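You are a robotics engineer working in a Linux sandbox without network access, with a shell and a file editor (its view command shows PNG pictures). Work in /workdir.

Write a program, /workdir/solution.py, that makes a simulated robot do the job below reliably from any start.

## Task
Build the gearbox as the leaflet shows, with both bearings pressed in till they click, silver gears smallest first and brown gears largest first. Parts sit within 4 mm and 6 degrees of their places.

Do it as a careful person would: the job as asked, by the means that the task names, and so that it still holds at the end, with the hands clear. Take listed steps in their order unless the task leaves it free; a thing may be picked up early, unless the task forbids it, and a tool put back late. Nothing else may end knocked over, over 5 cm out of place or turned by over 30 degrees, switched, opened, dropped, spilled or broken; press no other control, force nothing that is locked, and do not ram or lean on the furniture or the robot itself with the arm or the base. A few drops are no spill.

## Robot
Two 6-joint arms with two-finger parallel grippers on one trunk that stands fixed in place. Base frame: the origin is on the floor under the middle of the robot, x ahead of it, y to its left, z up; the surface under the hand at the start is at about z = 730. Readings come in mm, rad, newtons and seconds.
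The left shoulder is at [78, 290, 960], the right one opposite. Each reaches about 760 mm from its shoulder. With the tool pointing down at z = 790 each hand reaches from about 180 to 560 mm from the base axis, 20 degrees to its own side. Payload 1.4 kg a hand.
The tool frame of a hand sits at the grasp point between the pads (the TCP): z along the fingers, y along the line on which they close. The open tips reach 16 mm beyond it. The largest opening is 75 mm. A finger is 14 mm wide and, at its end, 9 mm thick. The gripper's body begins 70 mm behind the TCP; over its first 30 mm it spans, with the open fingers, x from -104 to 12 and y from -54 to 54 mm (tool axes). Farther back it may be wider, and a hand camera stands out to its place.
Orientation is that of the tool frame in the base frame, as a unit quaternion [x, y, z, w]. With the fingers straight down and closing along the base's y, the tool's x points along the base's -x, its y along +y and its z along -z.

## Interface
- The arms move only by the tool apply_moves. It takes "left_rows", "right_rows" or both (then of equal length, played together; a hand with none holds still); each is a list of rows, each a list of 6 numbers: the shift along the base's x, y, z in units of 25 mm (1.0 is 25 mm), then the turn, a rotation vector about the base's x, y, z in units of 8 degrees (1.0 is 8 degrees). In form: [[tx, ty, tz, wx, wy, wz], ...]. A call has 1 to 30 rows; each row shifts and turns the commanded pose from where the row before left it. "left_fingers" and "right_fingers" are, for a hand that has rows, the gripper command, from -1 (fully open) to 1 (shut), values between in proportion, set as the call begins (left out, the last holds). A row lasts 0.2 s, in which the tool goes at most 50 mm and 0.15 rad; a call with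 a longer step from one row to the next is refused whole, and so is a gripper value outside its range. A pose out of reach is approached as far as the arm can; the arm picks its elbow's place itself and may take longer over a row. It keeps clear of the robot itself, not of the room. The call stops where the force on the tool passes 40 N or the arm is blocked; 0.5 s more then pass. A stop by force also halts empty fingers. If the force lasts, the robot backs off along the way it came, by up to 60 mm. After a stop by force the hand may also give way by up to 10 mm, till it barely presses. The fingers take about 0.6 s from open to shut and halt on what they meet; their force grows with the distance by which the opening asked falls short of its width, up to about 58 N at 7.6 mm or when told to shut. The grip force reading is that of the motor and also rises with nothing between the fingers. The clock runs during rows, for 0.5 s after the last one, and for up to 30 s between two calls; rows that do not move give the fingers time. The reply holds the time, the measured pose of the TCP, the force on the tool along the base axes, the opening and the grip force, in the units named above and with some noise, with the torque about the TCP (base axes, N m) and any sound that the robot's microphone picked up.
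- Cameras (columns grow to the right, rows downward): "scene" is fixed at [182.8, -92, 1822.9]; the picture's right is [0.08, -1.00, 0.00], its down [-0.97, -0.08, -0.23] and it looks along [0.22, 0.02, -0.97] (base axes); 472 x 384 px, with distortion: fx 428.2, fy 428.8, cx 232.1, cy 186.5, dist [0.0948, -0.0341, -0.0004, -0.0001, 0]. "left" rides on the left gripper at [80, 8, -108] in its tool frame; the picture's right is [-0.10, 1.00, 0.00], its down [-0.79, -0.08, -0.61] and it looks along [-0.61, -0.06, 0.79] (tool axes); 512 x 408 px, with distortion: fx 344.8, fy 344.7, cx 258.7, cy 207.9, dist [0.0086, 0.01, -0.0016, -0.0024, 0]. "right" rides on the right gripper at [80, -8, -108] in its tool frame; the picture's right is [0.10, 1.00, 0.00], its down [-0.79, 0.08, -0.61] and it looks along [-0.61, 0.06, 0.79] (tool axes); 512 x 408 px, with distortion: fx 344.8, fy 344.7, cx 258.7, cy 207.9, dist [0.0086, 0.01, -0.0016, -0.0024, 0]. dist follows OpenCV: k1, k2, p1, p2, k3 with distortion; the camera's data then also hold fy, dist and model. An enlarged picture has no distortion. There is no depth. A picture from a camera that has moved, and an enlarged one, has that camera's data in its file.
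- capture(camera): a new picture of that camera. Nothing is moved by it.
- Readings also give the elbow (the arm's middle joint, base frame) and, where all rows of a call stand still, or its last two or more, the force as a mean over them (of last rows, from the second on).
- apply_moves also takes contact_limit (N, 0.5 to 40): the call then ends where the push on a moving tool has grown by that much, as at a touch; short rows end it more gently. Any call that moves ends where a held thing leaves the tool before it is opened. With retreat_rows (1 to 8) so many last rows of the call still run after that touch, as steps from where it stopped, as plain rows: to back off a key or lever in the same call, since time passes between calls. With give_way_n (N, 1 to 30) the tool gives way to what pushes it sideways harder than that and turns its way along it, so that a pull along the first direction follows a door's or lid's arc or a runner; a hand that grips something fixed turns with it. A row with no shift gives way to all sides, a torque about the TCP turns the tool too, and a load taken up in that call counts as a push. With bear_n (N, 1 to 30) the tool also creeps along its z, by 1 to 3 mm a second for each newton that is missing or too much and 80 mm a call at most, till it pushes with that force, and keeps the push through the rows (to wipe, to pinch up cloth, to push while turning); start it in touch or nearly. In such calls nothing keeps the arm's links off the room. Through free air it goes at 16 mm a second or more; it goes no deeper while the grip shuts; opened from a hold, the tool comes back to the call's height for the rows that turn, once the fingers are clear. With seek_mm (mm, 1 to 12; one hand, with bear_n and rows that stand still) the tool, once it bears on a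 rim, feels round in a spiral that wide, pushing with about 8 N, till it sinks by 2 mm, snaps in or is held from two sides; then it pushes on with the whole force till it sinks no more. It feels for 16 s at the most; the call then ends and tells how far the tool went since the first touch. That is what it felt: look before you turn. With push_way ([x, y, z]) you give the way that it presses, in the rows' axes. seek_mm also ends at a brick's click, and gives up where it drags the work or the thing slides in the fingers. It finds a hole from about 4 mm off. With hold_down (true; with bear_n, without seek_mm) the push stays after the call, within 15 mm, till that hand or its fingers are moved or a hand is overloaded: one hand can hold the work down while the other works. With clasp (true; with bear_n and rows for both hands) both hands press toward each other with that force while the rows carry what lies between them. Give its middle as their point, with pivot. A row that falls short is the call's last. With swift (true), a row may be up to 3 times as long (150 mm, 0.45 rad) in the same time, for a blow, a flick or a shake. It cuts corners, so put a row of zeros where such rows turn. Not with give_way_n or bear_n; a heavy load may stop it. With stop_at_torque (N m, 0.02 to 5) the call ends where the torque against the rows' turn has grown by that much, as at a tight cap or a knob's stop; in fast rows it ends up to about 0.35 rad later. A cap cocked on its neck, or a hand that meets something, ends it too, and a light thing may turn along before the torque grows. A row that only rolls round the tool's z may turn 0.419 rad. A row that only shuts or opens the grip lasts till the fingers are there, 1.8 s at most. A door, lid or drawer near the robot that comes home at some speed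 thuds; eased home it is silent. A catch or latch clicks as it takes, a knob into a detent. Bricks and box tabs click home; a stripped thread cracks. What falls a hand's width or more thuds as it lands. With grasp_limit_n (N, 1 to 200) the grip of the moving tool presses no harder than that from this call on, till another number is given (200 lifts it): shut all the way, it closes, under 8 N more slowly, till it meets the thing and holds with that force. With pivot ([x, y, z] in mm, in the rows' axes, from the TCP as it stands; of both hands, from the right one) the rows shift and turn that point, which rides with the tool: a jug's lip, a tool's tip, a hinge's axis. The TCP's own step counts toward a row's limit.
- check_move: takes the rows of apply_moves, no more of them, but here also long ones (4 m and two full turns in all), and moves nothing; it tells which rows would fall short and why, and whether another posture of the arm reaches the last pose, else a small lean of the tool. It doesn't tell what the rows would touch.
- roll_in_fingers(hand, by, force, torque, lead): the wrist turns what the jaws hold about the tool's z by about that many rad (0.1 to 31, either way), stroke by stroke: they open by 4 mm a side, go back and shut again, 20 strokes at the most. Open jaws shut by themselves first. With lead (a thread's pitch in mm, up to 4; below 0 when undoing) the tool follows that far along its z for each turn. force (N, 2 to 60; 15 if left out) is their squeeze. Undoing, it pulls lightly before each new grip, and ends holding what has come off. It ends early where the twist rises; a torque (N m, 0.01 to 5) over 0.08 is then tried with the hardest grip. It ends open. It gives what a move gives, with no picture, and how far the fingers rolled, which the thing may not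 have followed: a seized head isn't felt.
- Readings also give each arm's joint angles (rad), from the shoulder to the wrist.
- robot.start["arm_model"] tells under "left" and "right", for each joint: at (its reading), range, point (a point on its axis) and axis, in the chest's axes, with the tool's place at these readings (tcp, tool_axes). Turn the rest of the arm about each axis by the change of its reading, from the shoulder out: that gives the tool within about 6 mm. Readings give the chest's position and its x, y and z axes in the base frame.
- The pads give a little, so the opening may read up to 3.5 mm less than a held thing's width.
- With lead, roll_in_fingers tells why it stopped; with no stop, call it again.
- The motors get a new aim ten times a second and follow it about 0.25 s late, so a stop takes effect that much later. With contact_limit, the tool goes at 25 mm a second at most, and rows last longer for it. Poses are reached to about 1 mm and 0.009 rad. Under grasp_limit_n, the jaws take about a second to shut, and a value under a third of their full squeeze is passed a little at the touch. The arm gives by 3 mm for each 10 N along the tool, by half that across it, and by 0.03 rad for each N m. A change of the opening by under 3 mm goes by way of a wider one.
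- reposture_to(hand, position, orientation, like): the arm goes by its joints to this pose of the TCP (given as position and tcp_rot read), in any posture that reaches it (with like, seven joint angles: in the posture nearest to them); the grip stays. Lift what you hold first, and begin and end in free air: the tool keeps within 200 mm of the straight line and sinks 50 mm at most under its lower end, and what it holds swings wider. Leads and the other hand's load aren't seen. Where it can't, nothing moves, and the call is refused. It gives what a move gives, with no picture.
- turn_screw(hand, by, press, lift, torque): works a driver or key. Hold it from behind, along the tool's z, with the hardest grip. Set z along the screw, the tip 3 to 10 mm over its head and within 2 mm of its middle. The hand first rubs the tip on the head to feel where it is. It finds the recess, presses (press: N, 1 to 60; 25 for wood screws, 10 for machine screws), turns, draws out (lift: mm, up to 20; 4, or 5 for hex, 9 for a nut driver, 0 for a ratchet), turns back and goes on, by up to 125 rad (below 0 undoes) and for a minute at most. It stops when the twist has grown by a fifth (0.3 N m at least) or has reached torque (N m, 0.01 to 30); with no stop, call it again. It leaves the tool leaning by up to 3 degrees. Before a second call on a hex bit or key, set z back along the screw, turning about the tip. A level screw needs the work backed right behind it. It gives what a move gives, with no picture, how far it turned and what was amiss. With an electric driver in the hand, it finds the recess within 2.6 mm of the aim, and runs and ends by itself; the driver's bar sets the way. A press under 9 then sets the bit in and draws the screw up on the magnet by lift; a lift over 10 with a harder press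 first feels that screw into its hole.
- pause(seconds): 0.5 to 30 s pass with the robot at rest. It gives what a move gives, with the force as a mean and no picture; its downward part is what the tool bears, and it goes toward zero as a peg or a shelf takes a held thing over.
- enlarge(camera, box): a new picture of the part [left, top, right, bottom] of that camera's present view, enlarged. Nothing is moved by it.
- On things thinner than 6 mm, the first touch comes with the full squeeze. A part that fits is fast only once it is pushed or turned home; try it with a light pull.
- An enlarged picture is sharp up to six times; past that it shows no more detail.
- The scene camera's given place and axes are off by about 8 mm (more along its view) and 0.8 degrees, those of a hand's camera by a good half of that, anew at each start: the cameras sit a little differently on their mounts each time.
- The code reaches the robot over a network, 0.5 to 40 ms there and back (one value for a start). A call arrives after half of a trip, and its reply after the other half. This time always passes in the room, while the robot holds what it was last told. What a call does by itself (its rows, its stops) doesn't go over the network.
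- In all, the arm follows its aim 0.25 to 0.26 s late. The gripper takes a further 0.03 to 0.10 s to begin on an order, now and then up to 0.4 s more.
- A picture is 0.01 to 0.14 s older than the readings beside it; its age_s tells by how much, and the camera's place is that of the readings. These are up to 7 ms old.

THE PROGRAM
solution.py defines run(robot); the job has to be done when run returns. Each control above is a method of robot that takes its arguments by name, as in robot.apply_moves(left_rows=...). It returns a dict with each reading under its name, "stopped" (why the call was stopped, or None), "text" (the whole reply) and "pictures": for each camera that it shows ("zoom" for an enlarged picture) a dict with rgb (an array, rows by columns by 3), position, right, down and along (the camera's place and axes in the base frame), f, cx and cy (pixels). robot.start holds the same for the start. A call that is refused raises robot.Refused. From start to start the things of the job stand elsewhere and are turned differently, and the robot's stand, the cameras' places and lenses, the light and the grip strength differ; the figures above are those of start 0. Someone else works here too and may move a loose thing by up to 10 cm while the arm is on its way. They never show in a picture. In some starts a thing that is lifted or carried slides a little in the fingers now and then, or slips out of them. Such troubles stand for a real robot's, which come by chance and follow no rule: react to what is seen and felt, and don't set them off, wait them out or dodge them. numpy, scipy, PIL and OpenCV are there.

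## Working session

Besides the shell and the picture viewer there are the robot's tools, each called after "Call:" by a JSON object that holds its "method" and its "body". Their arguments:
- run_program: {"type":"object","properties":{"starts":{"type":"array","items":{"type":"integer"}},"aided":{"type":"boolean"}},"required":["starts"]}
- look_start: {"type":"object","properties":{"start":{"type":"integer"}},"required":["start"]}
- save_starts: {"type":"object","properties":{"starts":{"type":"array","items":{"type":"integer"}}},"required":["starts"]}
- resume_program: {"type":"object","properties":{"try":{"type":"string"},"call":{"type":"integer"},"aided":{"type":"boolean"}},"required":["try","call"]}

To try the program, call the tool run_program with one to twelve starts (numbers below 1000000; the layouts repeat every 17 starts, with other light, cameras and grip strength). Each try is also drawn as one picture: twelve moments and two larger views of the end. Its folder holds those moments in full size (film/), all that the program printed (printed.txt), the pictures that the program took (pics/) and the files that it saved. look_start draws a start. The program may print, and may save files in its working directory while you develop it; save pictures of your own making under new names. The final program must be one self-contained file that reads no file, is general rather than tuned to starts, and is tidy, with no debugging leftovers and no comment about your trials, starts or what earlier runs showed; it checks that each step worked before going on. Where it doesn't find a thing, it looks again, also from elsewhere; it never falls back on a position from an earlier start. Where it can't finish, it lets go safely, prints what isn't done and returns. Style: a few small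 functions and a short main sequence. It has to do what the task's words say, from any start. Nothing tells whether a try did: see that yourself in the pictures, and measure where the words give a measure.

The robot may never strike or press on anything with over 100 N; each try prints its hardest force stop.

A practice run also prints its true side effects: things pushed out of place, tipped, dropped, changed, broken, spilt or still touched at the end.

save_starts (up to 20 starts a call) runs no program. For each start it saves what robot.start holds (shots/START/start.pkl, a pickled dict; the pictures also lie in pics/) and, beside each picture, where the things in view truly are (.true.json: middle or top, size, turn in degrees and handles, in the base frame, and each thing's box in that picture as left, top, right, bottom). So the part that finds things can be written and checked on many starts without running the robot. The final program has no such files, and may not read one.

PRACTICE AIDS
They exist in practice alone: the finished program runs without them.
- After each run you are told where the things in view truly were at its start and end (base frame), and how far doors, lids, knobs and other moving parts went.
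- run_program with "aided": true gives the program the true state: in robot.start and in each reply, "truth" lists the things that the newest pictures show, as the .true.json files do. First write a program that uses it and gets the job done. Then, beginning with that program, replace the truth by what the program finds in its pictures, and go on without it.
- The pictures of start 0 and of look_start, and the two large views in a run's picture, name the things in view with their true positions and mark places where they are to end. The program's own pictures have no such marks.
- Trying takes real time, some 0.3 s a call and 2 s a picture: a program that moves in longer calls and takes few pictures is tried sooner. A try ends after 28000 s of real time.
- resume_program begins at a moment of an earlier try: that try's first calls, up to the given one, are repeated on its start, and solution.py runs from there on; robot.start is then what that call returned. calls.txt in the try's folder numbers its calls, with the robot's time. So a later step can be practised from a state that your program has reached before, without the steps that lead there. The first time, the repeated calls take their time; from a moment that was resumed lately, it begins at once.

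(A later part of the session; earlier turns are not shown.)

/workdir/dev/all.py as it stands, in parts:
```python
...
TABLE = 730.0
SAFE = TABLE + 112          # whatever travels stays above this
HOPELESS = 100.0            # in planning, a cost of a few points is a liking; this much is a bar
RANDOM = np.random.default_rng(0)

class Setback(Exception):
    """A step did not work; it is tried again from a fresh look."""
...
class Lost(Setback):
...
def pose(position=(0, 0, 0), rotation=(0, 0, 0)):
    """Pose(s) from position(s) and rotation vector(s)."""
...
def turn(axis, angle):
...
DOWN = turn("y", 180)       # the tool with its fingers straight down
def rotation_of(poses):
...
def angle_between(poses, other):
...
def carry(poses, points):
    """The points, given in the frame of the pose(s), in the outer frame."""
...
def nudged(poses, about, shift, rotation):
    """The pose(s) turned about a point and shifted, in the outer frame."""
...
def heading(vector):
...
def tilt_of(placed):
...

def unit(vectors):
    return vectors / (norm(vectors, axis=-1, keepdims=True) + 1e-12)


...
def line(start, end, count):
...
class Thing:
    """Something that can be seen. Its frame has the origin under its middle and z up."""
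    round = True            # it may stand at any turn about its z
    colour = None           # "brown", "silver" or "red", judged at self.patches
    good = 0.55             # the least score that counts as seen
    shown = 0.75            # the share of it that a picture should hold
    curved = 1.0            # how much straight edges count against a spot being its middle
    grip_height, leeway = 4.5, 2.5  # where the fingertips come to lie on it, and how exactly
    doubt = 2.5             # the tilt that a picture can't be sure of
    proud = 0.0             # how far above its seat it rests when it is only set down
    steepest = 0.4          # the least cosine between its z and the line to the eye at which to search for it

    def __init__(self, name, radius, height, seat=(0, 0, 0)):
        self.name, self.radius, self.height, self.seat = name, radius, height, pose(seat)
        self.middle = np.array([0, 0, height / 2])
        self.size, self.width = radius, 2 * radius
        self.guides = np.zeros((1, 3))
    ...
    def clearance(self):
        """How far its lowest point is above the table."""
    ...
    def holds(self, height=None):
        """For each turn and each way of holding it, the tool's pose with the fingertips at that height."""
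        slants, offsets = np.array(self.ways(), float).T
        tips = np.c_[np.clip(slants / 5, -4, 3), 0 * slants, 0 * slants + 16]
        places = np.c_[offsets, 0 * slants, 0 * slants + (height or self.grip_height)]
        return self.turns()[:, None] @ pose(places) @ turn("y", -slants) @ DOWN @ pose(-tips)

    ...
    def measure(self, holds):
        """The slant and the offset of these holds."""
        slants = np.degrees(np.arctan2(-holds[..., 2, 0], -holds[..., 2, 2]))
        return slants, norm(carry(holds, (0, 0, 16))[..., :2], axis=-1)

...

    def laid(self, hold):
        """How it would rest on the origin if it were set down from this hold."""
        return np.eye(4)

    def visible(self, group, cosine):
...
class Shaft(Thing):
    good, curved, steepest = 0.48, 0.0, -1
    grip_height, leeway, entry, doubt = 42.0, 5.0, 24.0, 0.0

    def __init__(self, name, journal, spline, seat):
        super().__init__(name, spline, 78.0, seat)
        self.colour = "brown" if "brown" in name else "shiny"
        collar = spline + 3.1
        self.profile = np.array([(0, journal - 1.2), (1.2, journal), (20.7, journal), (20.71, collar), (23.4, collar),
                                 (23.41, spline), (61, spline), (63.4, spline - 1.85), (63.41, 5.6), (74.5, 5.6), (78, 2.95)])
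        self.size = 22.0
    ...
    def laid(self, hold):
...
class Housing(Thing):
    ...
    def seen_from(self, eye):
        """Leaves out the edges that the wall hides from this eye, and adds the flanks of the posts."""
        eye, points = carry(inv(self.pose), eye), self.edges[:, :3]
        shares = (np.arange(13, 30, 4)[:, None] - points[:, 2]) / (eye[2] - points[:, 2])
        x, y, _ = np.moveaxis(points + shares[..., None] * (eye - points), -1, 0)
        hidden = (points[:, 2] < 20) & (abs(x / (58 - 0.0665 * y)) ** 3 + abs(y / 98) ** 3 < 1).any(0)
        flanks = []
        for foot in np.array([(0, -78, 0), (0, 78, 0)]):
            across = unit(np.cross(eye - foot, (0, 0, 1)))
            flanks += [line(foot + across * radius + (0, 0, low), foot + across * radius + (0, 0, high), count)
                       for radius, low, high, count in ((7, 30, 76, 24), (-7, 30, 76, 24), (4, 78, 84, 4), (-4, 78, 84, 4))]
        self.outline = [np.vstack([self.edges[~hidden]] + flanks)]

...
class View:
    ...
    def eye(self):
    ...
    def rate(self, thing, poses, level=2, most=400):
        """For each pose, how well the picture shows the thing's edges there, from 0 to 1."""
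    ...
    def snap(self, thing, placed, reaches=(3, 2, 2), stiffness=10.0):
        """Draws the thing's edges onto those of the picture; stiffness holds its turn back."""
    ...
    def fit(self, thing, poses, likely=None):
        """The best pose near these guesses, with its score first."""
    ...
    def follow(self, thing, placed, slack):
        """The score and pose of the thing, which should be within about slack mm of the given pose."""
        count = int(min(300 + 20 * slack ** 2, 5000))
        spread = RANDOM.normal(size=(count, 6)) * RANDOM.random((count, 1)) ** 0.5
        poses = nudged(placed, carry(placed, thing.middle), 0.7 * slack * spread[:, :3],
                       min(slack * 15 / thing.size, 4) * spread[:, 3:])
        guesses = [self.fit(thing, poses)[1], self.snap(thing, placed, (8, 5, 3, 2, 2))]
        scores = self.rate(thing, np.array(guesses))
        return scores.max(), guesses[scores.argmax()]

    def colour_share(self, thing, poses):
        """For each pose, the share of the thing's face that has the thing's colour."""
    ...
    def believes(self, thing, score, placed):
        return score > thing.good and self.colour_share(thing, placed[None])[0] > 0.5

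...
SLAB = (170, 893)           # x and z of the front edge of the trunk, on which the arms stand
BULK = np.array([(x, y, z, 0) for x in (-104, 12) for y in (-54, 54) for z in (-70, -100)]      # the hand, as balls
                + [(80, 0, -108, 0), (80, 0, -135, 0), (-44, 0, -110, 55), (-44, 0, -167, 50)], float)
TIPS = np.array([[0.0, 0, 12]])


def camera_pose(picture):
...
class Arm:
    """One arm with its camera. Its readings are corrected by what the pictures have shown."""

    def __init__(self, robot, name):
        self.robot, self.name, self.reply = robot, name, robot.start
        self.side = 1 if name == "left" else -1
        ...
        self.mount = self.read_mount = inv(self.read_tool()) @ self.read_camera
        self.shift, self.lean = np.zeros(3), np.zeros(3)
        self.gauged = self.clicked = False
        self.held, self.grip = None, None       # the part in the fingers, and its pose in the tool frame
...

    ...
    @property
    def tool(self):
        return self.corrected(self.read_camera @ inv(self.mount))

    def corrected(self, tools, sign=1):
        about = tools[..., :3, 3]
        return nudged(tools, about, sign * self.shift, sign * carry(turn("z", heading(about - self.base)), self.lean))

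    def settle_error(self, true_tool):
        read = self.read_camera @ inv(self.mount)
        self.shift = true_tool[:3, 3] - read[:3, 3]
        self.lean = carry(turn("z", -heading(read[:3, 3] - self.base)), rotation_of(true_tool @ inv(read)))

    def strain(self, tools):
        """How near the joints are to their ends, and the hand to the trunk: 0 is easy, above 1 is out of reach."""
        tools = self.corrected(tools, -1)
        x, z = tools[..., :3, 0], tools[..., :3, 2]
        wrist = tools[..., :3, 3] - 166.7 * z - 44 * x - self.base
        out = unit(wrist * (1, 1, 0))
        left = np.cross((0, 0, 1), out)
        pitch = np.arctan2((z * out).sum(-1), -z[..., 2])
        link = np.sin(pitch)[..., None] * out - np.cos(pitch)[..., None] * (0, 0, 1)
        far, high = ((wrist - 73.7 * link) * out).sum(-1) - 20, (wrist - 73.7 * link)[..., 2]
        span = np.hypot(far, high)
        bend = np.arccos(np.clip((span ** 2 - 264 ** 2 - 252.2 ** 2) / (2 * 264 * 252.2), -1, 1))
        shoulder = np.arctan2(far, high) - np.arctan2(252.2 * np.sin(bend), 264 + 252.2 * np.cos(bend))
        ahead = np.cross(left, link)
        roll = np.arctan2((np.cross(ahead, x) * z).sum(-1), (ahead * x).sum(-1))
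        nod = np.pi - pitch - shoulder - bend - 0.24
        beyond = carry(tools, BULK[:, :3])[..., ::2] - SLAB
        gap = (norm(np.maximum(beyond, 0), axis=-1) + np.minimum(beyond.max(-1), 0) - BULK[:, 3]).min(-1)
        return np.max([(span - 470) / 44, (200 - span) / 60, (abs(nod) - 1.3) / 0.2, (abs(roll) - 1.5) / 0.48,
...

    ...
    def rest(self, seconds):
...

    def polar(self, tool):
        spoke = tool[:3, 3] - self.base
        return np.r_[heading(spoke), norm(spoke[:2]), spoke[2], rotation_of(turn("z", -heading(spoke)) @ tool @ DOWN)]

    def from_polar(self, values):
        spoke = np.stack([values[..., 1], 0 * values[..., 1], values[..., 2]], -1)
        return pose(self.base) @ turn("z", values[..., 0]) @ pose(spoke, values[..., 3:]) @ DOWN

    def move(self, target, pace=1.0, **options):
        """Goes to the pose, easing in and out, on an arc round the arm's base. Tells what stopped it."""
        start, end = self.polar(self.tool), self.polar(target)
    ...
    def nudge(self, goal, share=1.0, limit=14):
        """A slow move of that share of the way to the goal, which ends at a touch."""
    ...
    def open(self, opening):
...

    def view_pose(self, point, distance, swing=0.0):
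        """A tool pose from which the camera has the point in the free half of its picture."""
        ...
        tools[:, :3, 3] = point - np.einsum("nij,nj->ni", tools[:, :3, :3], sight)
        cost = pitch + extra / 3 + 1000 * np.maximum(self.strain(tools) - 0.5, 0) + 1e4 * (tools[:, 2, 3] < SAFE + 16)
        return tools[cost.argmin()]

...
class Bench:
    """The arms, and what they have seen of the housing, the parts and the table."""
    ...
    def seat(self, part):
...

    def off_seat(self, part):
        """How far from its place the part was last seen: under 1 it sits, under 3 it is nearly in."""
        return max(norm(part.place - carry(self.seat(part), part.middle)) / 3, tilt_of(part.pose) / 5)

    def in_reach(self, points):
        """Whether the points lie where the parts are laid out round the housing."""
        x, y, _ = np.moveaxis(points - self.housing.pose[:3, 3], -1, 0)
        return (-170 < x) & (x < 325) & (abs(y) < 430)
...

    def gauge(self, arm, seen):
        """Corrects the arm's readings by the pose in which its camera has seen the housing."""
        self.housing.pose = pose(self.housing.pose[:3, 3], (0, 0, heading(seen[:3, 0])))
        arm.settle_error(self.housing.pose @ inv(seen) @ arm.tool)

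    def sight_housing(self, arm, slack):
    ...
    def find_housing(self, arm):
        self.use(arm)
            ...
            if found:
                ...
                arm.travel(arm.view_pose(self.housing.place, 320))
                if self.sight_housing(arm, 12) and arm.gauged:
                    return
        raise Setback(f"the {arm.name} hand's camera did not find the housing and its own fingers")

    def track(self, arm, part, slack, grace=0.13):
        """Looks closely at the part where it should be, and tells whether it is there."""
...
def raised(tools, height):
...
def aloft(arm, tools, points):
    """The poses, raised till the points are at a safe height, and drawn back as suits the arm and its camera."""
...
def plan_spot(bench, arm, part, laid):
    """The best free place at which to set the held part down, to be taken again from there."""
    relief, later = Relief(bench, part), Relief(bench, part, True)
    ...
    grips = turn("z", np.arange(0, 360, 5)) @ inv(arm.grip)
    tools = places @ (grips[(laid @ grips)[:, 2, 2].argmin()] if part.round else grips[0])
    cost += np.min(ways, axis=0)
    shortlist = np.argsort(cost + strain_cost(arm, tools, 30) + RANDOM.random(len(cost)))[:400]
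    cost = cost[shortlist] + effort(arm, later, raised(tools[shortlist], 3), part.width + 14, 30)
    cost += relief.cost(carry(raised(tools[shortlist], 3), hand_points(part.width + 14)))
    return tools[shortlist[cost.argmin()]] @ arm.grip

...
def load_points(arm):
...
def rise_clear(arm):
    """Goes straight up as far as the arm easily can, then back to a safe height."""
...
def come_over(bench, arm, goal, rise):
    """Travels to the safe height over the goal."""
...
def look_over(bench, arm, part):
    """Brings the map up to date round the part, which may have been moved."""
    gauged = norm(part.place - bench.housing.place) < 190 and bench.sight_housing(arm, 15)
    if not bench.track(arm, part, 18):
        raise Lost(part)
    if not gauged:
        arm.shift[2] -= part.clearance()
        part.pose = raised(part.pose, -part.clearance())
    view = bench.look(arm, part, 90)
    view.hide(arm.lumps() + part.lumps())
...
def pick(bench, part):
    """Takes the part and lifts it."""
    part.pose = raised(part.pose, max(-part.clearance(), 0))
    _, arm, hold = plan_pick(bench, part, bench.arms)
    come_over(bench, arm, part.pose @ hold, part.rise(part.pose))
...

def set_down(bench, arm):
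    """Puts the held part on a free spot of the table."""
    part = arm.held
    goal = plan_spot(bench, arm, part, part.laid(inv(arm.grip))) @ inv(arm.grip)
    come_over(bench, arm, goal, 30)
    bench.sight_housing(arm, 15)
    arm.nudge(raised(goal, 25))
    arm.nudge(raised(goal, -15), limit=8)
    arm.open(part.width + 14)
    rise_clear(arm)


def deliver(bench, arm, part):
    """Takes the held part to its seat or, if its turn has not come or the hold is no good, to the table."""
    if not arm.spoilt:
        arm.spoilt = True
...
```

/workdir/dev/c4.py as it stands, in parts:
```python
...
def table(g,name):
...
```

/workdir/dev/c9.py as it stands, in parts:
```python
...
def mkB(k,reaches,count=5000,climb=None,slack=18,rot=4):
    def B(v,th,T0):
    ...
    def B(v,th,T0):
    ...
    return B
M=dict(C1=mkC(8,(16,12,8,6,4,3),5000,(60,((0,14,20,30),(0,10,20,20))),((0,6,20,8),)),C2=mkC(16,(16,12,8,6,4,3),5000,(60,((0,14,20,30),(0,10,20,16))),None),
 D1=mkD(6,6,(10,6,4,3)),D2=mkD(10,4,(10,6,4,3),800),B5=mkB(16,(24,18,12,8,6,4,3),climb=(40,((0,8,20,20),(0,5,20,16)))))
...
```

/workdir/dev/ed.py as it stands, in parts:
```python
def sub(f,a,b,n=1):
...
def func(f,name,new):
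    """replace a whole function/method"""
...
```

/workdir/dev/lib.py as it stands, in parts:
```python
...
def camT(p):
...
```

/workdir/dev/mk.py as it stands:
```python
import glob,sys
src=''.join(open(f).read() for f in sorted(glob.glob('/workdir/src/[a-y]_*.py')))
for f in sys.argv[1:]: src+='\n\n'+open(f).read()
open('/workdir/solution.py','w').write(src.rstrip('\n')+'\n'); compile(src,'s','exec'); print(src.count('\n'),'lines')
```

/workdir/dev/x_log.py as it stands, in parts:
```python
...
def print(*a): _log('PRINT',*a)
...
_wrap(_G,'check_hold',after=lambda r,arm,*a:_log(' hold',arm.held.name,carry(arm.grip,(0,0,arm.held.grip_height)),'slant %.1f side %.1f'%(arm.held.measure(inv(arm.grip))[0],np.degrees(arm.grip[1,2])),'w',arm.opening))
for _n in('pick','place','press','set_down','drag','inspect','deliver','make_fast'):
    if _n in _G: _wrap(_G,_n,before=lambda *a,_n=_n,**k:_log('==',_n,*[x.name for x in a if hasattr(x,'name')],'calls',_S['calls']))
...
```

```bash
cd /workdir/dev && python3 - <<'E'
s=open('c9.py').read()
i=s.index("M=dict(C1")
s=s[:i]+'''
f=mkB(16,(24,18,12,8,6,4,3),climb=(40,((0,8,20,20),(0,5,20,16))),slack=22,rot=5); B={}
for n,v,T0 in V:
    H.pose=T0; H.seen_from(v.eye); R=np.array([f(v,H,T0) for k in range(8)]); sc=v.rate(H,R,2,2000); T=R[sc.argmax()]; B[n]=T
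    e=pickle.load(open(f'{run}/v/{n}.pkl','rb')); tool=e['tool']; D=T0@inv(T)
    print(n,e['h'],np.round(sc,2),'at housing',carry(T,H.middle)-carry(T0,H.middle),'rot',rotation_of(D),'tcp shift',(D@tool-tool)[:3,3],'wrist',carry(D@tool,(-44,0,-167))-carry(tool,(-44,0,-167)))
pickle.dump(B,open('best9.pkl','wb'))
'''
open('c10.py','w').write(s)
E
python3 c10.py; grep -E "see#(15[0-9]|16[01]|17[0-6]) " ../runs/021_start13/log.txt | cut -c1-120
```

```text
111 left [0.59 0.59 0.44 0.59 0.59 0.41 0.59 0.59] at housing [ 3.93 -6.05  2.01] rot [0.79 1.72 0.29] tcp shift [ 0.54  3.77 -0.71] wrist [4.8  1.33 2.16]
113 left [0.5 0.5 0.5 0.5 0.5 0.5 0.5 0.5] at housing [ 7.03 -6.66 -0.8 ] rot [0.68 1.46 0.23] tcp shift [-4.57  5.49  0.91] wrist [-0.91  3.43  3.19]
162 right [0.53 0.53 0.53 0.53 0.53 0.53 0.53 0.53] at housing [  1.82 -15.93   7.39] rot [1.86 1.6  0.19] tcp shift [ 0.44 13.29 -7.22] wrist [ 3.6   9.29 -4.35]
175 right [0.62 0.35 0.48 0.47 0.39 0.46 0.62 0.62] at housing [17.09 -2.77  2.77] rot [ 5.72  0.14 -0.47] tcp shift [-17.12  -4.91  -5.4 ] wrist [-17.12 -14.74  -8.34]
189 right [0.41 0.44 0.36 0.54 0.41 0.54 0.51 0.43] at housing [16.4  -3.95  0.35] rot [ 6.11  0.19 -0.65] tcp shift [-16.43  -4.58  -3.03] wrist [-16.31 -14.82  -4.86]
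201 right [0.61 0.61 0.61 0.61 0.61 0.61 0.61 0.61] at housing [17.37 -3.5   4.43] rot [ 5.6   0.21 -0.79] tcp shift [-17.45  -3.98  -7.03] wrist [-17.45 -14.34  -9.78]
223 right [0.44 0.58 0.41 0.59 0.46 0.4  0.55 0.59] at housing [17.31 -4.91  1.19] rot [ 5.71 -0.39 -1.39] tcp shift [-18.53  -2.83  -4.  ] wrist [-19.98 -10.37  -7.82]
115 left [0.59 0.59 0.59 0.59 0.59 0.59 0.59 0.59] at housing [ 9.46 -1.11 -0.32] rot [-0.26 -1.4   0.1 ] tcp shift [-13.04   1.86   1.5 ] wrist [-16.3    2.45   1.29]
 600.9   see#150 housing 0.67 c1.0 [418.5 -55.2 754.1] d [-2.   0.8  4.1] tilt 1.8
 632.9   see#151 housing 0.66 c1.0 [421.4 -51.7 752.9] d [0.9 4.3 2.9] tilt 2.3
 632.9   see#152 brown shaft 0.67 c1.0 [350.7  98.2 743.4] d [-6.1 -6.5  1.4] tilt 96.2
 636.0   see#154 brown shaft 0.72 c1.0 [351.3  95.3 741. ] d [ 0.6 -2.9 -2.4] tilt 94.1
 643.7   see#155 brown shaft 0.70 c1.0 [350.2  96.5 742.2] d [-1.1  1.2  1.1] tilt 94.1
 644.8   see#156 brown shaft 0.71 c1.0 [350.8  97.3 741.1] d [ 0.6  0.8 -1.1] tilt 94.1
 646.5   see#157 brown shaft 0.70 c1.0 [351.7  95.7 742.6] d [ 0.9 -1.6  1.5] tilt 94.0
 648.4   see#158 brown shaft 0.68 c1.0 [350.8  96.1 741.5] d [-0.9  0.5 -1. ] tilt 94.5
 655.6   see#159 brown shaft 0.64 c0.9 [339.4  78.5 854.3] d [0.4 0.1 0.1] tilt 93.3
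 666.1   see#160 housing 0.23 c1.0 [400.7 -44.5 754.8] d [-19.9  11.5   4.8] tilt 14.2
 671.5   see#161 brown shaft 0.63 c0.9 [420.4 -79.5 823.4] d [0.3 0.  0. ] tilt 0.9
 713.7   see#170 brown shaft 0.70 c1.0 [ 419.5 -246.6  740.9] d [0.7 0.2 0.4] tilt 93.7
 715.5   see#171 brown shaft 0.69 c1.0 [ 418.5 -247.4  740.6] d [-1.  -0.8 -0.3] tilt 94.0
 721.5   see#172 brown shaft 0.71 c1.0 [ 406.6 -254.7  854.4] d [-0.3  0.3  0.3] tilt 92.9
 728.1   see#173 housing 0.22 c1.0 [432.7 -39.5 759.8] d [12.2 16.6  9.8] tilt 9.4
 732.9   see#174 brown shaft 0.67 c1.0 [418.3 -80.4 822.1] d [0.9 0.3 0.1] tilt 1.6
 732.9   see#175 housing 0.28 c1.0 [429.3 -53.7 756.4] d [8.8 2.3 6.4] tilt 3.7
 732.9   see#176 housing 0.37 c1.0 [415.2 -84.8 767.7] d [ -5.4 -28.8  17.7] tilt 7.4
```

```bash
cd /workdir/runs/021_start13 && ls | head -20; sed -n 20,24p calls.txt | cut -c1-400; ls pics | head -5; ls pics | wc -l; cat pics/$(ls pics | grep json | sed -n 10p) | head -c 700; python3 -c "
import pickle;s=pickle.load(open('/workdir/shots/13/start.pkl','rb'));print(s.keys());import json;print(json.dumps(s['arm_model']['left'])[:1800])"
```

```text
calls.txt
clutter.png
film
film.png
log.txt
pics
printed.txt
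solution.py
st
v
20 35.5 s enlarge
21 37.6 s enlarge
22 37.7 s enlarge
23 39.8 s apply_moves
24 40.8 s pause
000_left.json
000_left.png
000_right.json
000_right.png
000_scene.json
456
{"position": [277.1, 126.7, 1049.1], "right": [0.731, 0.6811, -0.0413], "down": [0.5498, -0.5523, 0.6266], "along": [0.4041, -0.4808, -0.7782], "f": 589.5, "cx": 259.7, "cy": 353.7, "age_s": 0.028}dict_keys(['stopped', 'text', 'time', 'left_position', 'left_tcp_rot', 'left_force', 'left_wrist_torque', 'left_width', 'left_gripper_force', 'left_joint angles', 'left_elbow', 'right_position', 'right_tcp_rot', 'right_force', 'right_wrist_torque', 'right_width', 'right_gripper_force', 'right_joint angles', 'right_elbow', 'chest position', 'chest axes', 'pictures'])Traceback (most recent call last):
  File "<string>", line 2, in <module>
    import pickle;s=pickle.load(open('/workdir/shots/13/start.pkl','rb'));print(s.keys());import json;print(json.dumps(s['arm_model']['left'])[:1800])
                                                                                                                       ~^^^^^^^^^^^^^
KeyError: 'arm_model'
```

```bash
cd /workdir/dev && cat > c11.py <<'E'
from lib import *
import os
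def axes(tool,side):
    base=np.array([60,300*side,960.]); x,z=tool[:3,0],tool[:3,2]; wrist=tool[:3,3]-166.7*z-44*x
    out=unit((wrist-base)*(1,1,0)); left=np.cross((0,0,1),out); pitch=np.arctan2(z@out,-z[2]); link=np.sin(pitch)*out-np.cos(pitch)*np.array((0,0,1))
    w1=wrist-73.7*link; sh=base+20*out; far,high=(w1-sh)@out,(w1-sh)[2]; span=np.hypot(far,high)
    bend=np.arccos(np.clip((span**2-264**2-252.2**2)/(2*264*252.2),-1,1)); s=np.arctan2(far,high)-np.arctan2(252.2*np.sin(bend),264+252.2*np.cos(bend))
    el=sh+264*(np.sin(s)*out+np.cos(s)*np.array((0,0,1)))
    return [(base,np.array((0,0,1.))),(sh,left),(el,left),(w1,left),(wrist,np.cross(left,link)),(wrist,z)],out
def data(run):
    J=sorted([f for f in glob.glob(run+'/pics/*zoom*.json')],key=lambda f:int(os.path.basename(f).split('_')[0])); D=[]
    for n,f in enumerate(J,1):
        if not os.path.exists(f'{run}/v/{n}.fit'): continue
        name,T,T0,sc,*_=pickle.load(open(f'{run}/v/{n}.fit','rb'))
        if run.endswith('021_start13') and n in B: T,sc=B[n],.6
        if name!='housing' or sc<.55: continue
        e=pickle.load(open(f'{run}/v/{n}.pkl','rb')); rc=camT(json.load(open(f))); mount=inv(e['tool'])@e['camera']
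        H=pose(T0[:3,3],(0,0,0)); D.append((n,e['h'],rc@inv(mount),H@inv(T)@e['tool']))
    return D
B=pickle.load(open('best9.pkl','rb'))
def design(read,side,hp):
    A,out=axes(read,side); p=read[:3,3]; cols=[np.r_[np.cross(a,p-q)*np.pi/180,a] for q,a in A]
    g=[np.cross(p-100*read[:3,2]-q,(0,0,-1))@a/300 for q,a in A]
    cols+=[cols[k]*g[k] for k in(1,2,3,4)]
    cols+=[np.r_[read[:3,k],0,0,0] for k in range(3)]+[np.r_[0,0,0,read[:3,k]] for k in range(3)]
    cols+=[np.eye(6)[k] for k in range(3)]+[np.r_[np.cross((0,0,1),p-hp)*np.pi/180,0,0,1]]
    return np.array(cols).T
if __name__=='__main__':
  for run in sorted(glob.glob('/workdir/runs/'+sys.argv[1]+'*')):
    D=data(run)
    for h in('left','right'):
        d=[x for x in D if x[1]==h]; side=1 if h=='left' else -1
        if len(d)<5: continue
        hp=np.array([400,0,730.]); X=[design(r,side,hp) for _,_,r,t in d]; Y=[np.r_[(t-r)[:3,3],rotation_of(t@inv(r))] for _,_,r,t in d]
        W=np.array([1,1,1,3,3,3])/2; prior=np.r_[[1.5]*6,[1]*4,[3]*3,[1]*3,8,8,3,6]
        A=np.diag(prior**-2.); b=np.zeros(len(prior)); print(run[-11:],h,len(d)); last=None
        for k,(x,y) in enumerate(zip(X,Y)):
            th=np.linalg.solve(A,b); moved=k==0 or norm((d[k][2]-d[k-1][2])[:3,3])>40 or angle_between(d[k][2],d[k-1][2])>10
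            if moved and k: print('  ',d[k][0],'err',np.round(y,1),' keep-last %.1f mm %.1f deg | model %.1f mm %.1f deg'%(norm((y-last)[:3]),norm((y-last)[3:]),norm((y-x@th)[:3]),norm((y-x@th)[3:])))
            w=1 if moved else .3; A+=w*(x*W[:,None]).T@(x*W[:,None]); b+=w*(x*W[:,None]).T@(y*W); last=y
        th=np.linalg.solve(A,b); print('  theta',np.round(th,1),'rms',np.sqrt(np.mean([(y-x@th)**2 for x,y in zip(X,Y)],0)))
E
python3 c11.py 021_start13; python3 c11.py 021_start0 | cut -c1-170 | head -50
```

```text
021_start13 left 34
   51 err [-1.4 -7.8 -3.8  1.3 -1.2 -2.5]  keep-last 7.2 mm 0.6 deg | model 6.4 mm 0.6 deg
   53 err [-1.8 -5.8 -4.1  1.5 -1.1 -2.4]  keep-last 2.0 mm 0.2 deg | model 1.0 mm 0.3 deg
   57 err [ 0.3 -5.6 -4.5  1.5 -1.  -2.3]  keep-last 2.6 mm 0.4 deg | model 1.4 mm 0.2 deg
   59 err [-1.5 -6.3 -2.9  1.5 -1.2 -2.5]  keep-last 2.5 mm 0.3 deg | model 2.1 mm 0.4 deg
   60 err [ 0.5 -3.2 -2.9  1.6 -1.2 -2.3]  keep-last 3.7 mm 0.3 deg | model 2.6 mm 0.3 deg
   64 err [ 1.9 -4.3 -4.9  1.5 -1.  -2.3]  keep-last 2.4 mm 0.3 deg | model 2.5 mm 0.1 deg
   73 err [ 0.8 -3.8 -3.8  1.5 -1.6 -2. ]  keep-last 1.6 mm 0.6 deg | model 1.0 mm 0.4 deg
   75 err [ 1.2 -1.9 -5.   1.6 -1.4 -2. ]  keep-last 2.2 mm 0.2 deg | model 2.5 mm 0.2 deg
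   79 err [ 0.5 -2.8 -4.1  1.8 -1.5 -2.2]  keep-last 2.7 mm 0.3 deg | model 1.0 mm 0.3 deg
   82 err [ 0.9 -2.6 -3.1  1.5 -1.3 -2.1]  keep-last 3.1 mm 0.1 deg | model 1.6 mm 0.1 deg
   84 err [-1.7 -5.  -4.2  1.6 -1.2 -2.4]  keep-last 3.8 mm 0.3 deg | model 3.0 mm 0.3 deg
   86 err [-0.5 -4.9 -3.   1.7 -1.1 -2.3]  keep-last 1.7 mm 0.2 deg | model 2.1 mm 0.4 deg
   95 err [ 0.8 -5.  -3.6  1.3 -1.5 -2. ]  keep-last 1.4 mm 0.6 deg | model 0.7 mm 0.1 deg
   97 err [ 0.  -4.5 -2.8  1.4 -1.6 -2.1]  keep-last 1.2 mm 0.1 deg | model 1.3 mm 0.1 deg
   101 err [ 1.  -3.5 -4.5  1.6 -1.4 -2.1]  keep-last 3.2 mm 0.3 deg | model 1.4 mm 0.2 deg
   111 err [-0.1  1.9 -1.8  2.3  0.1 -1.8]  keep-last 6.1 mm 1.6 deg | model 3.3 mm 0.9 deg
   113 err [-4.8  2.  -0.2  2.3 -0.1 -1.9]  keep-last 5.0 mm 0.1 deg | model 3.0 mm 0.8 deg
   115 err [-7.4 -4.8  0.4  1.7 -2.2 -2. ]  keep-last 7.3 mm 2.2 deg | model 8.7 mm 2.9 deg
   150 err [ 0.7  0.4 -3.8  1.1 -0.6 -2.5]  keep-last 10.5 mm 1.8 deg | model 1.7 mm 0.4 deg
  theta [-0.7  0.2 -0.4 -0.2 -1.5  1.6  0.1  0.3  0.3  0.2 -1.5  2.3  0.   0.1  0.4  0.5 -2.7 -1.3 -1.6  0.4] rms [1.75 1.2  0.85 0.17 0.46 0.19]
021_start13 right 10
   151 err [-1.1 -8.8  3.4  1.3 -1.6 -3.2]  keep-last 11.4 mm 2.9 deg | model 13.1 mm 1.7 deg
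   162 err [-10.6   0.4  -3.8   2.5  -0.4  -3. ]  keep-last 15.1 mm 1.6 deg | model 6.8 mm 1.9 deg
   164 err [-0.6  3.9  1.4 -2.5  1.6 -2.6]  keep-last 11.9 mm 5.4 deg | model 6.6 mm 0.7 deg
   175 err [-12.2  -1.   -2.4   2.4   0.5  -2.8]  keep-last 12.0 mm 5.4 deg | model 3.0 mm 0.3 deg
   225 err [-7.3 -5.   5.4  0.3 -2.1 -3.3]  keep-last 12.5 mm 3.0 deg | model 3.4 mm 0.5 deg
  theta [ 0.2 -0.6  0.8 -0.5  1.1  2.8  0.1  0.6  0.3  0.   3.6  3.6 -3.2  0.5 -0.3  0.9 -1.5 -0.2 -0.6 -0.2] rms [1.04 1.13 1.03 0.21 0.32 0.3 ]
/021_start0 left 65
   41 err [  1.1 -14.9  -2.7   1.8   0.3  -0.5]  keep-last 9.5 mm 1.2 deg | model 10.1 mm 0.5 deg
   43 err [ -0.1 -14.5  -2.5   2.    0.1  -0.7]  keep-last 1.3 mm 0.3 deg | model 1.5 mm 0.5 deg
   49 err [  1.3 -13.7  -3.5   2.1   0.6  -0.4]  keep-last 2.9 mm 0.8 deg | model 2.2 mm 0.5 deg
   51 err [  0.6 -12.6   0.7   2.    0.   -0.8]  keep-last 4.4 mm 0.7 deg | model 3.1 mm 0.3 deg
   52 err [ -2.  -13.1  -0.9   1.9   0.4  -1.2]  keep-last 3.1 mm 0.5 deg | model 1.6 mm 0.3 deg
   55 err [  1.2 -12.2  -1.5   2.    0.1  -0.8]  keep-last 2.0 mm 0.2 deg | model 2.1 mm 0.2 deg
   68 err [ 3.6 -4.2 -1.8  2.1 -1.2 -0.7]  keep-last 8.4 mm 1.3 deg | model 2.7 mm 0.9 deg
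   70 err [ 3.9 -2.7 -1.3  2.1 -1.4 -0.8]  keep-last 1.6 mm 0.2 deg | model 1.6 mm 0.4 deg
   74 err [ 2.  -4.9 -2.2  2.  -1.3 -0.9]  keep-last 2.0 mm 0.3 deg | model 1.9 mm 0.2 deg
   76 err [ -3.1 -12.8  -1.    2.1  -0.1  -1.2]  keep-last 9.5 mm 1.2 deg | model 2.4 mm 0.3 deg
   77 err [ -2.  -11.4   0.6   2.1  -0.1  -1.1]  keep-last 2.4 mm 0.1 deg | model 2.3 mm 0.2 deg
   80 err [ -1.  -13.   -1.9   2.2  -0.2  -1. ]  keep-last 3.6 mm 0.2 deg | model 1.7 mm 0.2 deg
   82 err [ -3.8 -12.3   0.3   2.    0.   -0.8]  keep-last 3.6 mm 0.3 deg | model 1.5 mm 0.5 deg
   91 err [ 2.9 -3.5 -1.1  1.6 -1.6 -0.6]  keep-last 11.1 mm 1.7 deg | model 1.6 mm 0.4 deg
   93 err [ 4.1 -1.9 -2.6  1.7 -1.6 -0.6]  keep-last 2.5 mm 0.2 deg | model 1.7 mm 0.2 deg
   105 err [ 3.8 -3.5 -2.9  1.5 -1.4 -0.7]  keep-last 5.1 mm 0.6 deg | model 1.0 mm 0.2 deg
   115 err [ 4.  -4.2 -2.   2.  -1.6 -0.4]  keep-last 1.2 mm 0.6 deg | model 1.3 mm 0.3 deg
   117 err [ 3.9 -2.  -2.6  1.9 -1.6 -0.6]  keep-last 2.2 mm 0.2 deg | model 1.3 mm 0.1 deg
   121 err [ 3.1 -4.2 -3.   1.9 -1.5 -0.7]  keep-last 2.5 mm 0.3 deg | model 1.3 mm 0.3 deg
   140 err [ 5.8 -1.4 -3.6  1.5 -1.4 -0.6]  keep-last 0.9 mm 0.3 deg | model 2.4 mm 0.3 deg
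   141 err [ 3.2 -5.4 -4.5  1.8 -1.7 -0.6]  keep-last 4.8 mm 0.4 deg | model 2.5 mm 0.1 deg
   173 err [ 0.1 -7.2  1.1  1.9 -1.3 -1. ]  keep-last 6.7 mm 0.6 deg | model 2.7 mm 0.4 deg
   178 err [ -2.2 -10.5  -0.5   2.2  -0.6  -1.3]  keep-last 4.3 mm 0.8 deg | model 3.3 mm 0.3 deg
   202 err [ 0.2 -3.3 -0.   2.1 -1.1 -0.7]  keep-last 7.5 mm 0.8 deg | model 1.8 mm 0.2 deg
   207 err [-2.1 -8.2  0.1  2.2 -0.6 -0.8]  keep-last 5.4 mm 0.6 deg | model 0.9 mm 0.2 deg
   211 err [ 1.6 -6.7  1.5  1.7 -1.2 -1.2]  keep-last 4.3 mm 0.9 deg | model 1.8 mm 0.3 deg
   216 err [ -1.7 -10.2  -0.4   2.2  -0.6  -1.2]  keep-last 5.2 mm 0.9 deg | model 2.5 mm 0.2 deg
  theta [-0.8 -0.   0.   0.1 -1.6  0.7  0.3  0.2  0.3  0.2  4.6 -2.5 -3.7 -0.4  0.5  0.5  5.7 -9.3 -0.1  1. ] rms [1.1  1.16 0.94 0.21 0.17 0.16]
/021_start0 right 33
   143 err [  1.2 -11.9  -5.2   1.7  -0.1  -0.3]  keep-last 2.1 mm 0.8 deg | model 3.6 mm 1.5 deg
   150 err [  1.  -10.4  -6.4   1.3  -0.6  -0.1]  keep-last 2.0 mm 0.7 deg | model 3.3 mm 1.2 deg
   158 err [ -0.1 -11.5  -5.3   1.4  -0.5   0. ]  keep-last 2.1 mm 0.3 deg | model 1.4 mm 0.4 deg
   159 err [  1.2 -11.   -8.    1.2  -0.3  -0.1]  keep-last 3.0 mm 0.3 deg | model 2.1 mm 0.1 deg
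   161 err [ -0.5 -10.3  -6.5   1.1   0.    0.2]  keep-last 2.4 mm 0.4 deg | model 1.9 mm 0.3 deg
   163 err [ -0.3 -11.5  -5.8   0.8  -0.4  -0.1]  keep-last 1.4 mm 0.6 deg | model 1.3 mm 0.4 deg
   169 err [ -0.6 -10.6  -6.5   0.8   0.2   0.2]  keep-last 1.2 mm 0.7 deg | model 1.3 mm 0.4 deg
   182 err [ 0.9 -9.4 -6.3  1.4 -0.2 -0.2]  keep-last 1.8 mm 0.8 deg | model 1.4 mm 0.3 deg
   187 err [ -0.1 -10.7  -6.1   0.9   0.3   0.2]  keep-last 1.6 mm 0.7 deg | model 0.3 mm 0.4 deg
   193 err [  0.7 -12.2  -5.4   0.8  -0.3  -0.2]  keep-last 0.9 mm 0.7 deg | model 1.5 mm 0.5 deg
   198 err [  0.1 -11.6  -5.9   1.    0.1   0.2]  keep-last 1.0 mm 0.6 deg | model 0.8 mm 0.3 deg
   220 err [  1.  -11.1  -2.9   1.3  -0.9  -0.1]  keep-last 3.1 mm 1.1 deg | model 1.8 mm 0.6 deg
   222 err [  0.5 -11.6  -4.9   1.1   0.   -0. ]  keep-last 2.1 mm 0.9 deg | model 1.1 mm 0.2 deg
   228 err [  0.9 -10.7  -7.2   1.2  -0.5  -0.3]  keep-last 2.4 mm 0.8 deg | model 1.2 mm 0.2 deg
   237 err [ 0.6 -9.2 -1.8  0.7 -1.1  0.3]  keep-last 5.6 mm 1.0 deg | model 2.4 mm 0.7 deg
   239 err [  0.2 -13.   -4.8   1.    0.    0.1]  keep-last 4.8 mm 1.2 deg | model 2.2 mm 0.1 deg
   245 err [-0.1 -9.4 -2.4  0.8 -1.   0.4]  keep-last 3.5 mm 1.2 deg | model 2.1 mm 0.4 deg
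   247 err [  0.4 -11.6  -5.8   1.2   0.    0.1]  keep-last 4.1 mm 1.1 deg | model 0.4 mm 0.2 deg
  theta [ -1.   -0.3   0.2  -1.4  -1.   -0.2   0.3  -0.1  -0.2   0.2   0.4  -0.5   2.5   0.3   0.5  -0.   -6.7 -10.8  -1.5   0.7] rms [0.82 0.88 0.8  0.15 0.16 0.15]
```

```bash
cd /workdir/dev && python3 - <<'E'
from ed import *
sub('a','RANDOM = np','UP = np.array([0.0, 0, 1])\nRANDOM = np')
sub('d','TIPS = np.array([[0.0, 0, 12]])','''TIPS = np.array([[0.0, 0, 12]])
MIDDLE = np.array([400, 0, TABLE])                      # of the work
DOUBTS = np.repeat([8, 3, 2, 1.5, 1], [3, 3, 1, 6, 3])  # how large each of the error_terms may be''')
sub('d','''        self.shift, self.lean = np.zeros(3), np.zeros(3)
''','''        self.errors, self.doubts, self.rest_error = np.zeros(len(DOUBTS)), np.diag(DOUBTS ** 2), np.zeros(6)
''')
func('d','tool','''
    def tool(self):
        read = self.read_camera @ inv(self.mount)
        return nudged(read, read[:3, 3], *np.split(self.error_terms(read) @ self.errors + self.rest_error, 2))

    def skeleton(self, tools):
        """The wrist's place, and the directions outward, to the left and along the link that carries it."""
        wrist = carry(tools, (-44, 0, -166.7))
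        out = unit((wrist - self.base) * (1, 1, 0))
        left = np.cross(UP, out)
        return wrist, out, left, unit(np.cross(left, np.cross(tools[..., :3, 2], left)))

    def error_terms(self, tool):
        """How the tool is shifted and turned by errors in the arm's stand, its joints' zeros and its camera's mount."""
        wrist, out, left, link = self.skeleton(tool)
        tcp, own = tool[:3, 3], tool[:3, :3].T
        axes = [(MIDDLE, UP), (self.base, UP), (self.base + 20 * out, left), (self.reply[self.name + "_elbow"], left),
                (wrist - 73.7 * link, left), (wrist, np.cross(left, link)), (wrist, own[2])] + [(tcp, axis) for axis in own]
        turns = [np.r_[np.radians(np.cross(axis, tcp - point)), axis] for point, axis in axes]
        return np.vstack([np.c_[np.vstack([np.eye(3), own]), np.zeros((6, 3))]] + turns).T
''')
func('d','corrected','')
func('d','settle_error','''
    def learn(self, true_tool):
        """A step of a Kalman filter for the errors. What they don't explain holds till the arm travels on."""
        read = self.read_camera @ inv(self.mount)
        terms, error = self.error_terms(read), np.r_[(true_tool - read)[:3, 3], rotation_of(true_tool @ inv(read))]
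        gain = self.doubts @ terms.T @ inv(terms @ self.doubts @ terms.T + np.diag([4] * 3 + [0.3] * 3))
        self.errors = self.errors + gain @ (error - terms @ self.errors)
        self.doubts = self.doubts - gain @ terms @ self.doubts
        self.rest_error = error - terms @ self.errors
''')
func('d','strain','''
    def strain(self, tools):
        """How near the joints are to their ends, and the hand to the trunk: 0 is easy, above 1 is out of reach."""
        tools = nudged(tools, MIDDLE, -self.errors[:3], -self.errors[6] * UP)
        wrist, out, left, link = self.skeleton(tools)
        x, z, ahead, arm = tools[..., :3, 0], tools[..., :3, 2], np.cross(left, link), wrist - 73.7 * link - self.base
        far, high = dot(arm, out) - 20, arm[..., 2]
        span = np.hypot(far, high)
        bend = np.arccos(np.clip((span ** 2 - 264 ** 2 - 252.2 ** 2) / (2 * 264 * 252.2), -1, 1))
        shoulder = np.arctan2(far, high) - np.arctan2(252.2 * np.sin(bend), 264 + 252.2 * np.cos(bend))
        nod = np.pi - np.arctan2(dot(z, out), -z[..., 2]) - shoulder - bend - 0.24
        roll = np.arctan2(dot(np.cross(ahead, x), z), dot(ahead, x))
        beyond = carry(tools, BULK[:, :3])[..., ::2] - SLAB
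        gap = (norm(np.maximum(beyond, 0), axis=-1) + np.minimum(beyond.max(-1), 0) - BULK[:, 3]).min(-1)
        return np.max([(span - 470) / 44, (200 - span) / 60, (abs(nod) - 1.3) / 0.2, (abs(roll) - 1.5) / 0.48,
                       (shoulder - 1.6) / 0.4, (-0.5 - shoulder) / 0.5, (abs(dot(z, left)) - 0.5) / 0.45,
                       (38 - gap) / 30, 0 * span], axis=0)
''')
sub('a','''def unit(vectors):''','''def dot(vectors, others):
    return (vectors * others).sum(-1)


def unit(vectors):''')
func('d','travel','''
    def travel(self, target, pace=1.0):
        """A move through free air, after which the arm has come to rest."""
        stretched = max(self.strain(target), self.strain(self.tool)) > 0.6
        self.rest_error = np.zeros(6)
        for leeway in (12, 25):
            if self.move(target, pace * (0.5 if stretched else 1)):
                raise Setback(f"the {self.name} arm was stopped: {self.reply['stopped']}")
            self.rest(2.0 if stretched else 0.5)
            if norm((target - self.tool)[:3, 3]) < leeway:
                return
        raise Setback(f"the {self.name} arm did not get where it was sent")
''')
sub('d','def view_pose(self, point, distance, swing=0.0):','def view_pose(self, point, distance, swing=0.0, liked_pitch=0.0):')
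sub('d','''        cost = pitch + extra / 3 + 1000 * np.maximum(self.strain(tools) - 0.5, 0) + 1e4 * (tools[:, 2, 3] < SAFE + 16)
''','''        cost = abs(pitch - liked_pitch) + extra / 3 + 1000 * np.maximum(self.strain(tools) - 0.5, 0)
        cost += 1e4 * (tools[:, 2, 3] < SAFE + 16)
''')
func('e','gauge','''
    def gauge(self, arm, seen):
        """Corrects the arm's readings by the pose in which its camera has seen the housing."""
        arm.learn(self.housing.pose @ inv(seen) @ arm.tool)
''')
sub('e','''                if self.sight_housing(arm, 12) and arm.gauged:
                    return
''','''                if self.sight_housing(arm, 12) and arm.gauged:
                    return self.calibrate(arm)
''')
sub('e','''    def track(self''','''    def calibrate(self, arm):
        """Sights the housing in several postures, so that the arm's errors show."""
        for swing, pitch in ((45, 0), (35, 30), (-35, 30), (-45, 0)):
            arm.travel(arm.view_pose(self.housing.place, 260, swing * arm.side, pitch))
            self.sight_housing(arm, 15)

    def track(self''')
sub('b','''            across = unit(np.cross(eye - foot, (0, 0, 1)))
            flanks += [line(foot + across * radius + (0, 0, low), foot + across * radius + (0, 0, high), count)
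                       for radius, low, high, count in ((7, 30, 76, 24), (-7, 30, 76, 24), (4, 78, 84, 4), (-4, 78, 84, 4))]
''','''            across = np.cross(unit(eye - foot - 60 * UP), UP)
            flanks += [line(foot + radius * unit(across) + low * UP, foot + radius * unit(across) + high * UP,
                            int(0.6 * (high - low) * norm(across) ** 4))
                       for radius, low, high in ((7, 30, 76), (-7, 30, 76), (4, 77, 84), (-4, 77, 84))]
''')
sub('c','''        guesses = [self.fit(thing, poses)[1], self.snap(thing, placed, (8, 5, 3, 2, 2))]
        scores = self.rate(thing, np.array(guesses))
''','''        guesses = [self.fit(thing, poses)[1], placed]
        guesses += [self.snap(thing, guess, (16, 12, 8, 5, 3, 2, 2)[2 * (slack < 8):]) for guess in guesses]
        scores = self.rate(thing, np.array(guesses), most=2000)
''')
sub('g','''    gauged = norm(part.place - bench.housing.place) < 190 and bench.sight_housing(arm, 15)
    if not bench.track(arm, part, 18):
        raise Lost(part)
    if not gauged:
        arm.shift[2] -= part.clearance()
        part.pose = raised(part.pose, -part.clearance())
''','''    if norm(part.place - bench.housing.place) < 190:
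        bench.sight_housing(arm, 15)
    if not bench.track(arm, part, 18):
        raise Lost(part)
''')
# shaft pinch depth, colour leniency
sub('b','''    doubt = 2.5             #''','''    depth = 0.0             # how far they reach on past that place
    doubt = 2.5             #''')
sub('b','0 * slants, 0 * slants + 16]','0 * slants, 0 * slants + 16 - self.depth]')
sub('b','norm(carry(holds, (0, 0, 16))[..., :2], axis=-1)','norm(carry(holds, (0, 0, 16 - self.depth))[..., :2], axis=-1)')
sub('b','grip_height, leeway, entry, doubt = 42.0, 5.0, 24.0, 0.0','grip_height, depth, leeway, entry, doubt = 42.0, 4.5, 3.0, 24.0, 0.0')
sub('c','''        return score > thing.good and self.colour_share(thing, placed[None])[0] > 0.5''','''        return score > thing.good and self.colour_share(thing, placed[None])[0] > (0.2 if score > 0.75 else 0.5)''')
func('e','off_seat','''
    def off_seat(self, part):
        """How far from its place the part was last seen: under 1 it sits, under 4 it is nearly in.
        It can't lie too deep, so that counts for little."""
        x, y, z = part.place - carry(self.seat(part), part.middle)
        return max(norm((x, y, max(z, z / 3))) / 3, tilt_of(part.pose) / 5)
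''')
E
cat > c12.py <<'E'
from lib import *
import os
def load(run,calls):
    run=sorted(glob.glob('/workdir/runs/'+run+'*'))[-1]; f=glob.glob(f'{run}/st/{calls}_*.pkl')[0]; D=pickle.load(open(f,'rb'))
    class R: start=pickle.load(open(f'/workdir/shots/{int(run.split("start")[1])%17}/start.pkl','rb'))
    b=Bench(R); b.housing.pose=D['housing']; b.clutter=cv2.imdecode(D['clutter'],0).astype(np.float32)/255
    for p,d in zip(b.parts,D['parts']): p.__dict__.update(d)
    for a,d in zip(b.arms,D['arms']):
        a.__dict__.update(d); a.held={p.name:p for p in b.parts}.get(a.held)
    b.busy=[a for a in b.arms if a.name==D['busy']][0]; return b
def show(T): return f'{T[:3,3]} pitch {180-tilt_of(T):.0f} z {T[:3,2]} x {T[:3,0]}'
if __name__=='__main__':
    b=load('021_start13',279); a=b.busy; p=a.held
    for k in range(3):
        G=plan_spot(b,a,p,p.laid(inv(a.grip)))@inv(a.grip); print(show(G),a.strain(G)); hi=aloft(a,raised(G,30),load_points(a)); print('  ',show(hi),a.strain(hi))
        s,e=a.polar(a.tool),a.polar(hi); print(s,e); print(a.strain(a.from_polar(s+np.outer(np.linspace(0,1,11),e-s))))
E
python3 c12.py
```

```text
[ 405.11 -215.69  748.29] pitch 45 z [ 0.7   0.01 -0.71] x [0.71 0.01 0.7 ] 1.1273315381839104
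   [ 341.99 -199.88  870.86] pitch 45 z [ 0.7   0.01 -0.71] x [0.71 0.01 0.7 ] 0.8493220633416977
[-46.6  515.59 -65.08  22.41 -45.51  54.05] [ -60.57  573.93  -89.14   45.75   27.19 -111.51]
[0.4  0.26 0.16 0.61 0.99 1.27 1.42 1.4  1.22 0.88 0.85]
[ 405.11 -215.69  748.29] pitch 45 z [ 0.7   0.01 -0.71] x [0.71 0.01 0.7 ] 1.1273315381839104
   [ 341.99 -199.88  870.86] pitch 45 z [ 0.7   0.01 -0.71] x [0.71 0.01 0.7 ] 0.8493220633416977
[-46.6  515.59 -65.08  22.41 -45.51  54.05] [ -60.57  573.93  -89.14   45.75   27.19 -111.51]
[0.4  0.26 0.16 0.61 0.99 1.27 1.42 1.4  1.22 0.88 0.85]
[ 405.11 -215.69  748.29] pitch 45 z [ 0.7   0.01 -0.71] x [0.71 0.01 0.7 ] 1.1273315381839104
   [ 341.99 -199.88  870.86] pitch 45 z [ 0.7   0.01 -0.71] x [0.71 0.01 0.7 ] 0.8493220633416977
[-46.6  515.59 -65.08  22.41 -45.51  54.05] [ -60.57  573.93  -89.14   45.75   27.19 -111.51]
[0.4  0.26 0.16 0.61 0.99 1.27 1.42 1.4  1.22 0.88 0.85]
```

```bash
cd /workdir/dev && python3 - <<'E'
from ed import *
func('d','polar','''
    def polar(self, tool):
        spoke = tool[:3, 3] - self.base
        wrist = Rotation.from_matrix((turn("z", -heading(spoke)) @ tool @ DOWN)[:3, :3]).as_euler("YXZ", degrees=True)
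        return np.r_[heading(spoke), norm(spoke[:2]), spoke[2], wrist]
''')
func('d','from_polar','''
    def from_polar(self, values):
        angle, far, high, pitch, side, roll = np.transpose(values)
        spoke = pose(self.base) @ turn("z", angle) @ pose(np.stack([far, 0 * far, high], -1))
        return spoke @ turn("y", pitch) @ turn("x", side) @ turn("z", roll) @ DOWN
''')
sub('b','''    def laid(self, hold):
        """How it would rest on the origin if it were set down from this hold."""
        return np.eye(4)
''','''    def lays(self):
        """The ways in which it can be set down on the origin."""
        return [np.eye(4)]
''')
sub('b','''    def laid(self, hold):
        return np.eye(4) if abs(self.measure(hold)[0]) < 48 else pose((-39, 0, self.radius + 2.5)) @ turn("y", 94)
''','''    def lays(self):
        return [np.eye(4), pose((-39, 0, self.radius + 2.5)) @ turn("y", 94)]
''')
sub('f','''    """The best free place at which to set the held part down, to be taken again from there."""''','''    """The cost and the tool's pose of setting the held part down at the best free place, to be taken again there."""''')
sub('f','''    tools = places @ (grips[(laid @ grips)[:, 2, 2].argmin()] if part.round else grips[0])
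    cost += np.min(ways, axis=0)
''','''    tools = places @ (grips[(laid @ grips)[:, 2, 2].argmin()] if part.round else grips[0])
    cost += np.minimum(np.min(ways, axis=0), 40)
''')
sub('f','''    return tools[shortlist[cost.argmin()]] @ arm.grip''','''    return cost.min(), tools[shortlist[cost.argmin()]]
''')
func('g','set_down','''
def set_down(bench, arm):
    """Puts the held part on a free spot of the table."""
    part = arm.held
    cost, goal = min((plan_spot(bench, arm, part, laid) for laid in part.lays()), key=lambda plan: plan[0])
    if cost > HOPELESS:
        raise Setback(f"there is no room to set the {part.name} down")
    come_over(bench, arm, goal, 30)
    arm.nudge(raised(goal, 25))
    arm.nudge(raised(goal, -15), limit=8)
    if norm((arm.tool - goal)[:3, 3]) > 14:
        raise Setback(f"the {part.name} did not get down to the table")
    arm.open(part.width + 14)
    rise_clear(arm)
''')
sub('g','''    part.pose = raised(part.pose, max(-part.clearance(), 0))
''','')
E
sed -i 's/G=plan_spot.*@inv(a.grip); print(show/c,G=min((plan_spot(b,a,p,l) for l in p.lays()),key=lambda r:r[0]); print(c,show/' c12.py; python3 c12.py; grep -n "laid\|plan_spot" c6.py; python3 mk.py x_log.py
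```

```text
0.5145494341850281 [ 382.2  -208.97  783.9 ] pitch 49 z [ 0.48 -0.59 -0.65] x [-0.43  0.49 -0.76] 0.0
   [ 351.2  -170.92  894.7 ] pitch 49 z [ 0.48 -0.59 -0.65] x [-0.43  0.49 -0.76] 0.0
[-46.6  515.59 -65.08 -33.11  38.02  45.98] [-58.27 553.68 -65.3  -49.16   5.65   6.04]
[0.4  0.3  0.2  0.08 0.   0.   0.   0.   0.   0.   0.  ]
0.5145494341850281 [ 382.2  -208.97  783.9 ] pitch 49 z [ 0.48 -0.59 -0.65] x [-0.43  0.49 -0.76] 0.0
   [ 351.2  -170.92  894.7 ] pitch 49 z [ 0.48 -0.59 -0.65] x [-0.43  0.49 -0.76] 0.0
[-46.6  515.59 -65.08 -33.11  38.02  45.98] [-58.27 553.68 -65.3  -49.16   5.65   6.04]
[0.4  0.3  0.2  0.08 0.   0.   0.   0.   0.   0.   0.  ]
0.5145494341850281 [ 382.2  -208.97  783.9 ] pitch 49 z [ 0.48 -0.59 -0.65] x [-0.43  0.49 -0.76] 0.0
   [ 351.2  -170.92  894.7 ] pitch 49 z [ 0.48 -0.59 -0.65] x [-0.43  0.49 -0.76] 0.0
[-46.6  515.59 -65.08 -33.11  38.02  45.98] [-58.27 553.68 -65.3  -49.16   5.65   6.04]
[0.4  0.3  0.2  0.08 0.   0.   0.   0.   0.   0.   0.  ]
1469 lines
```

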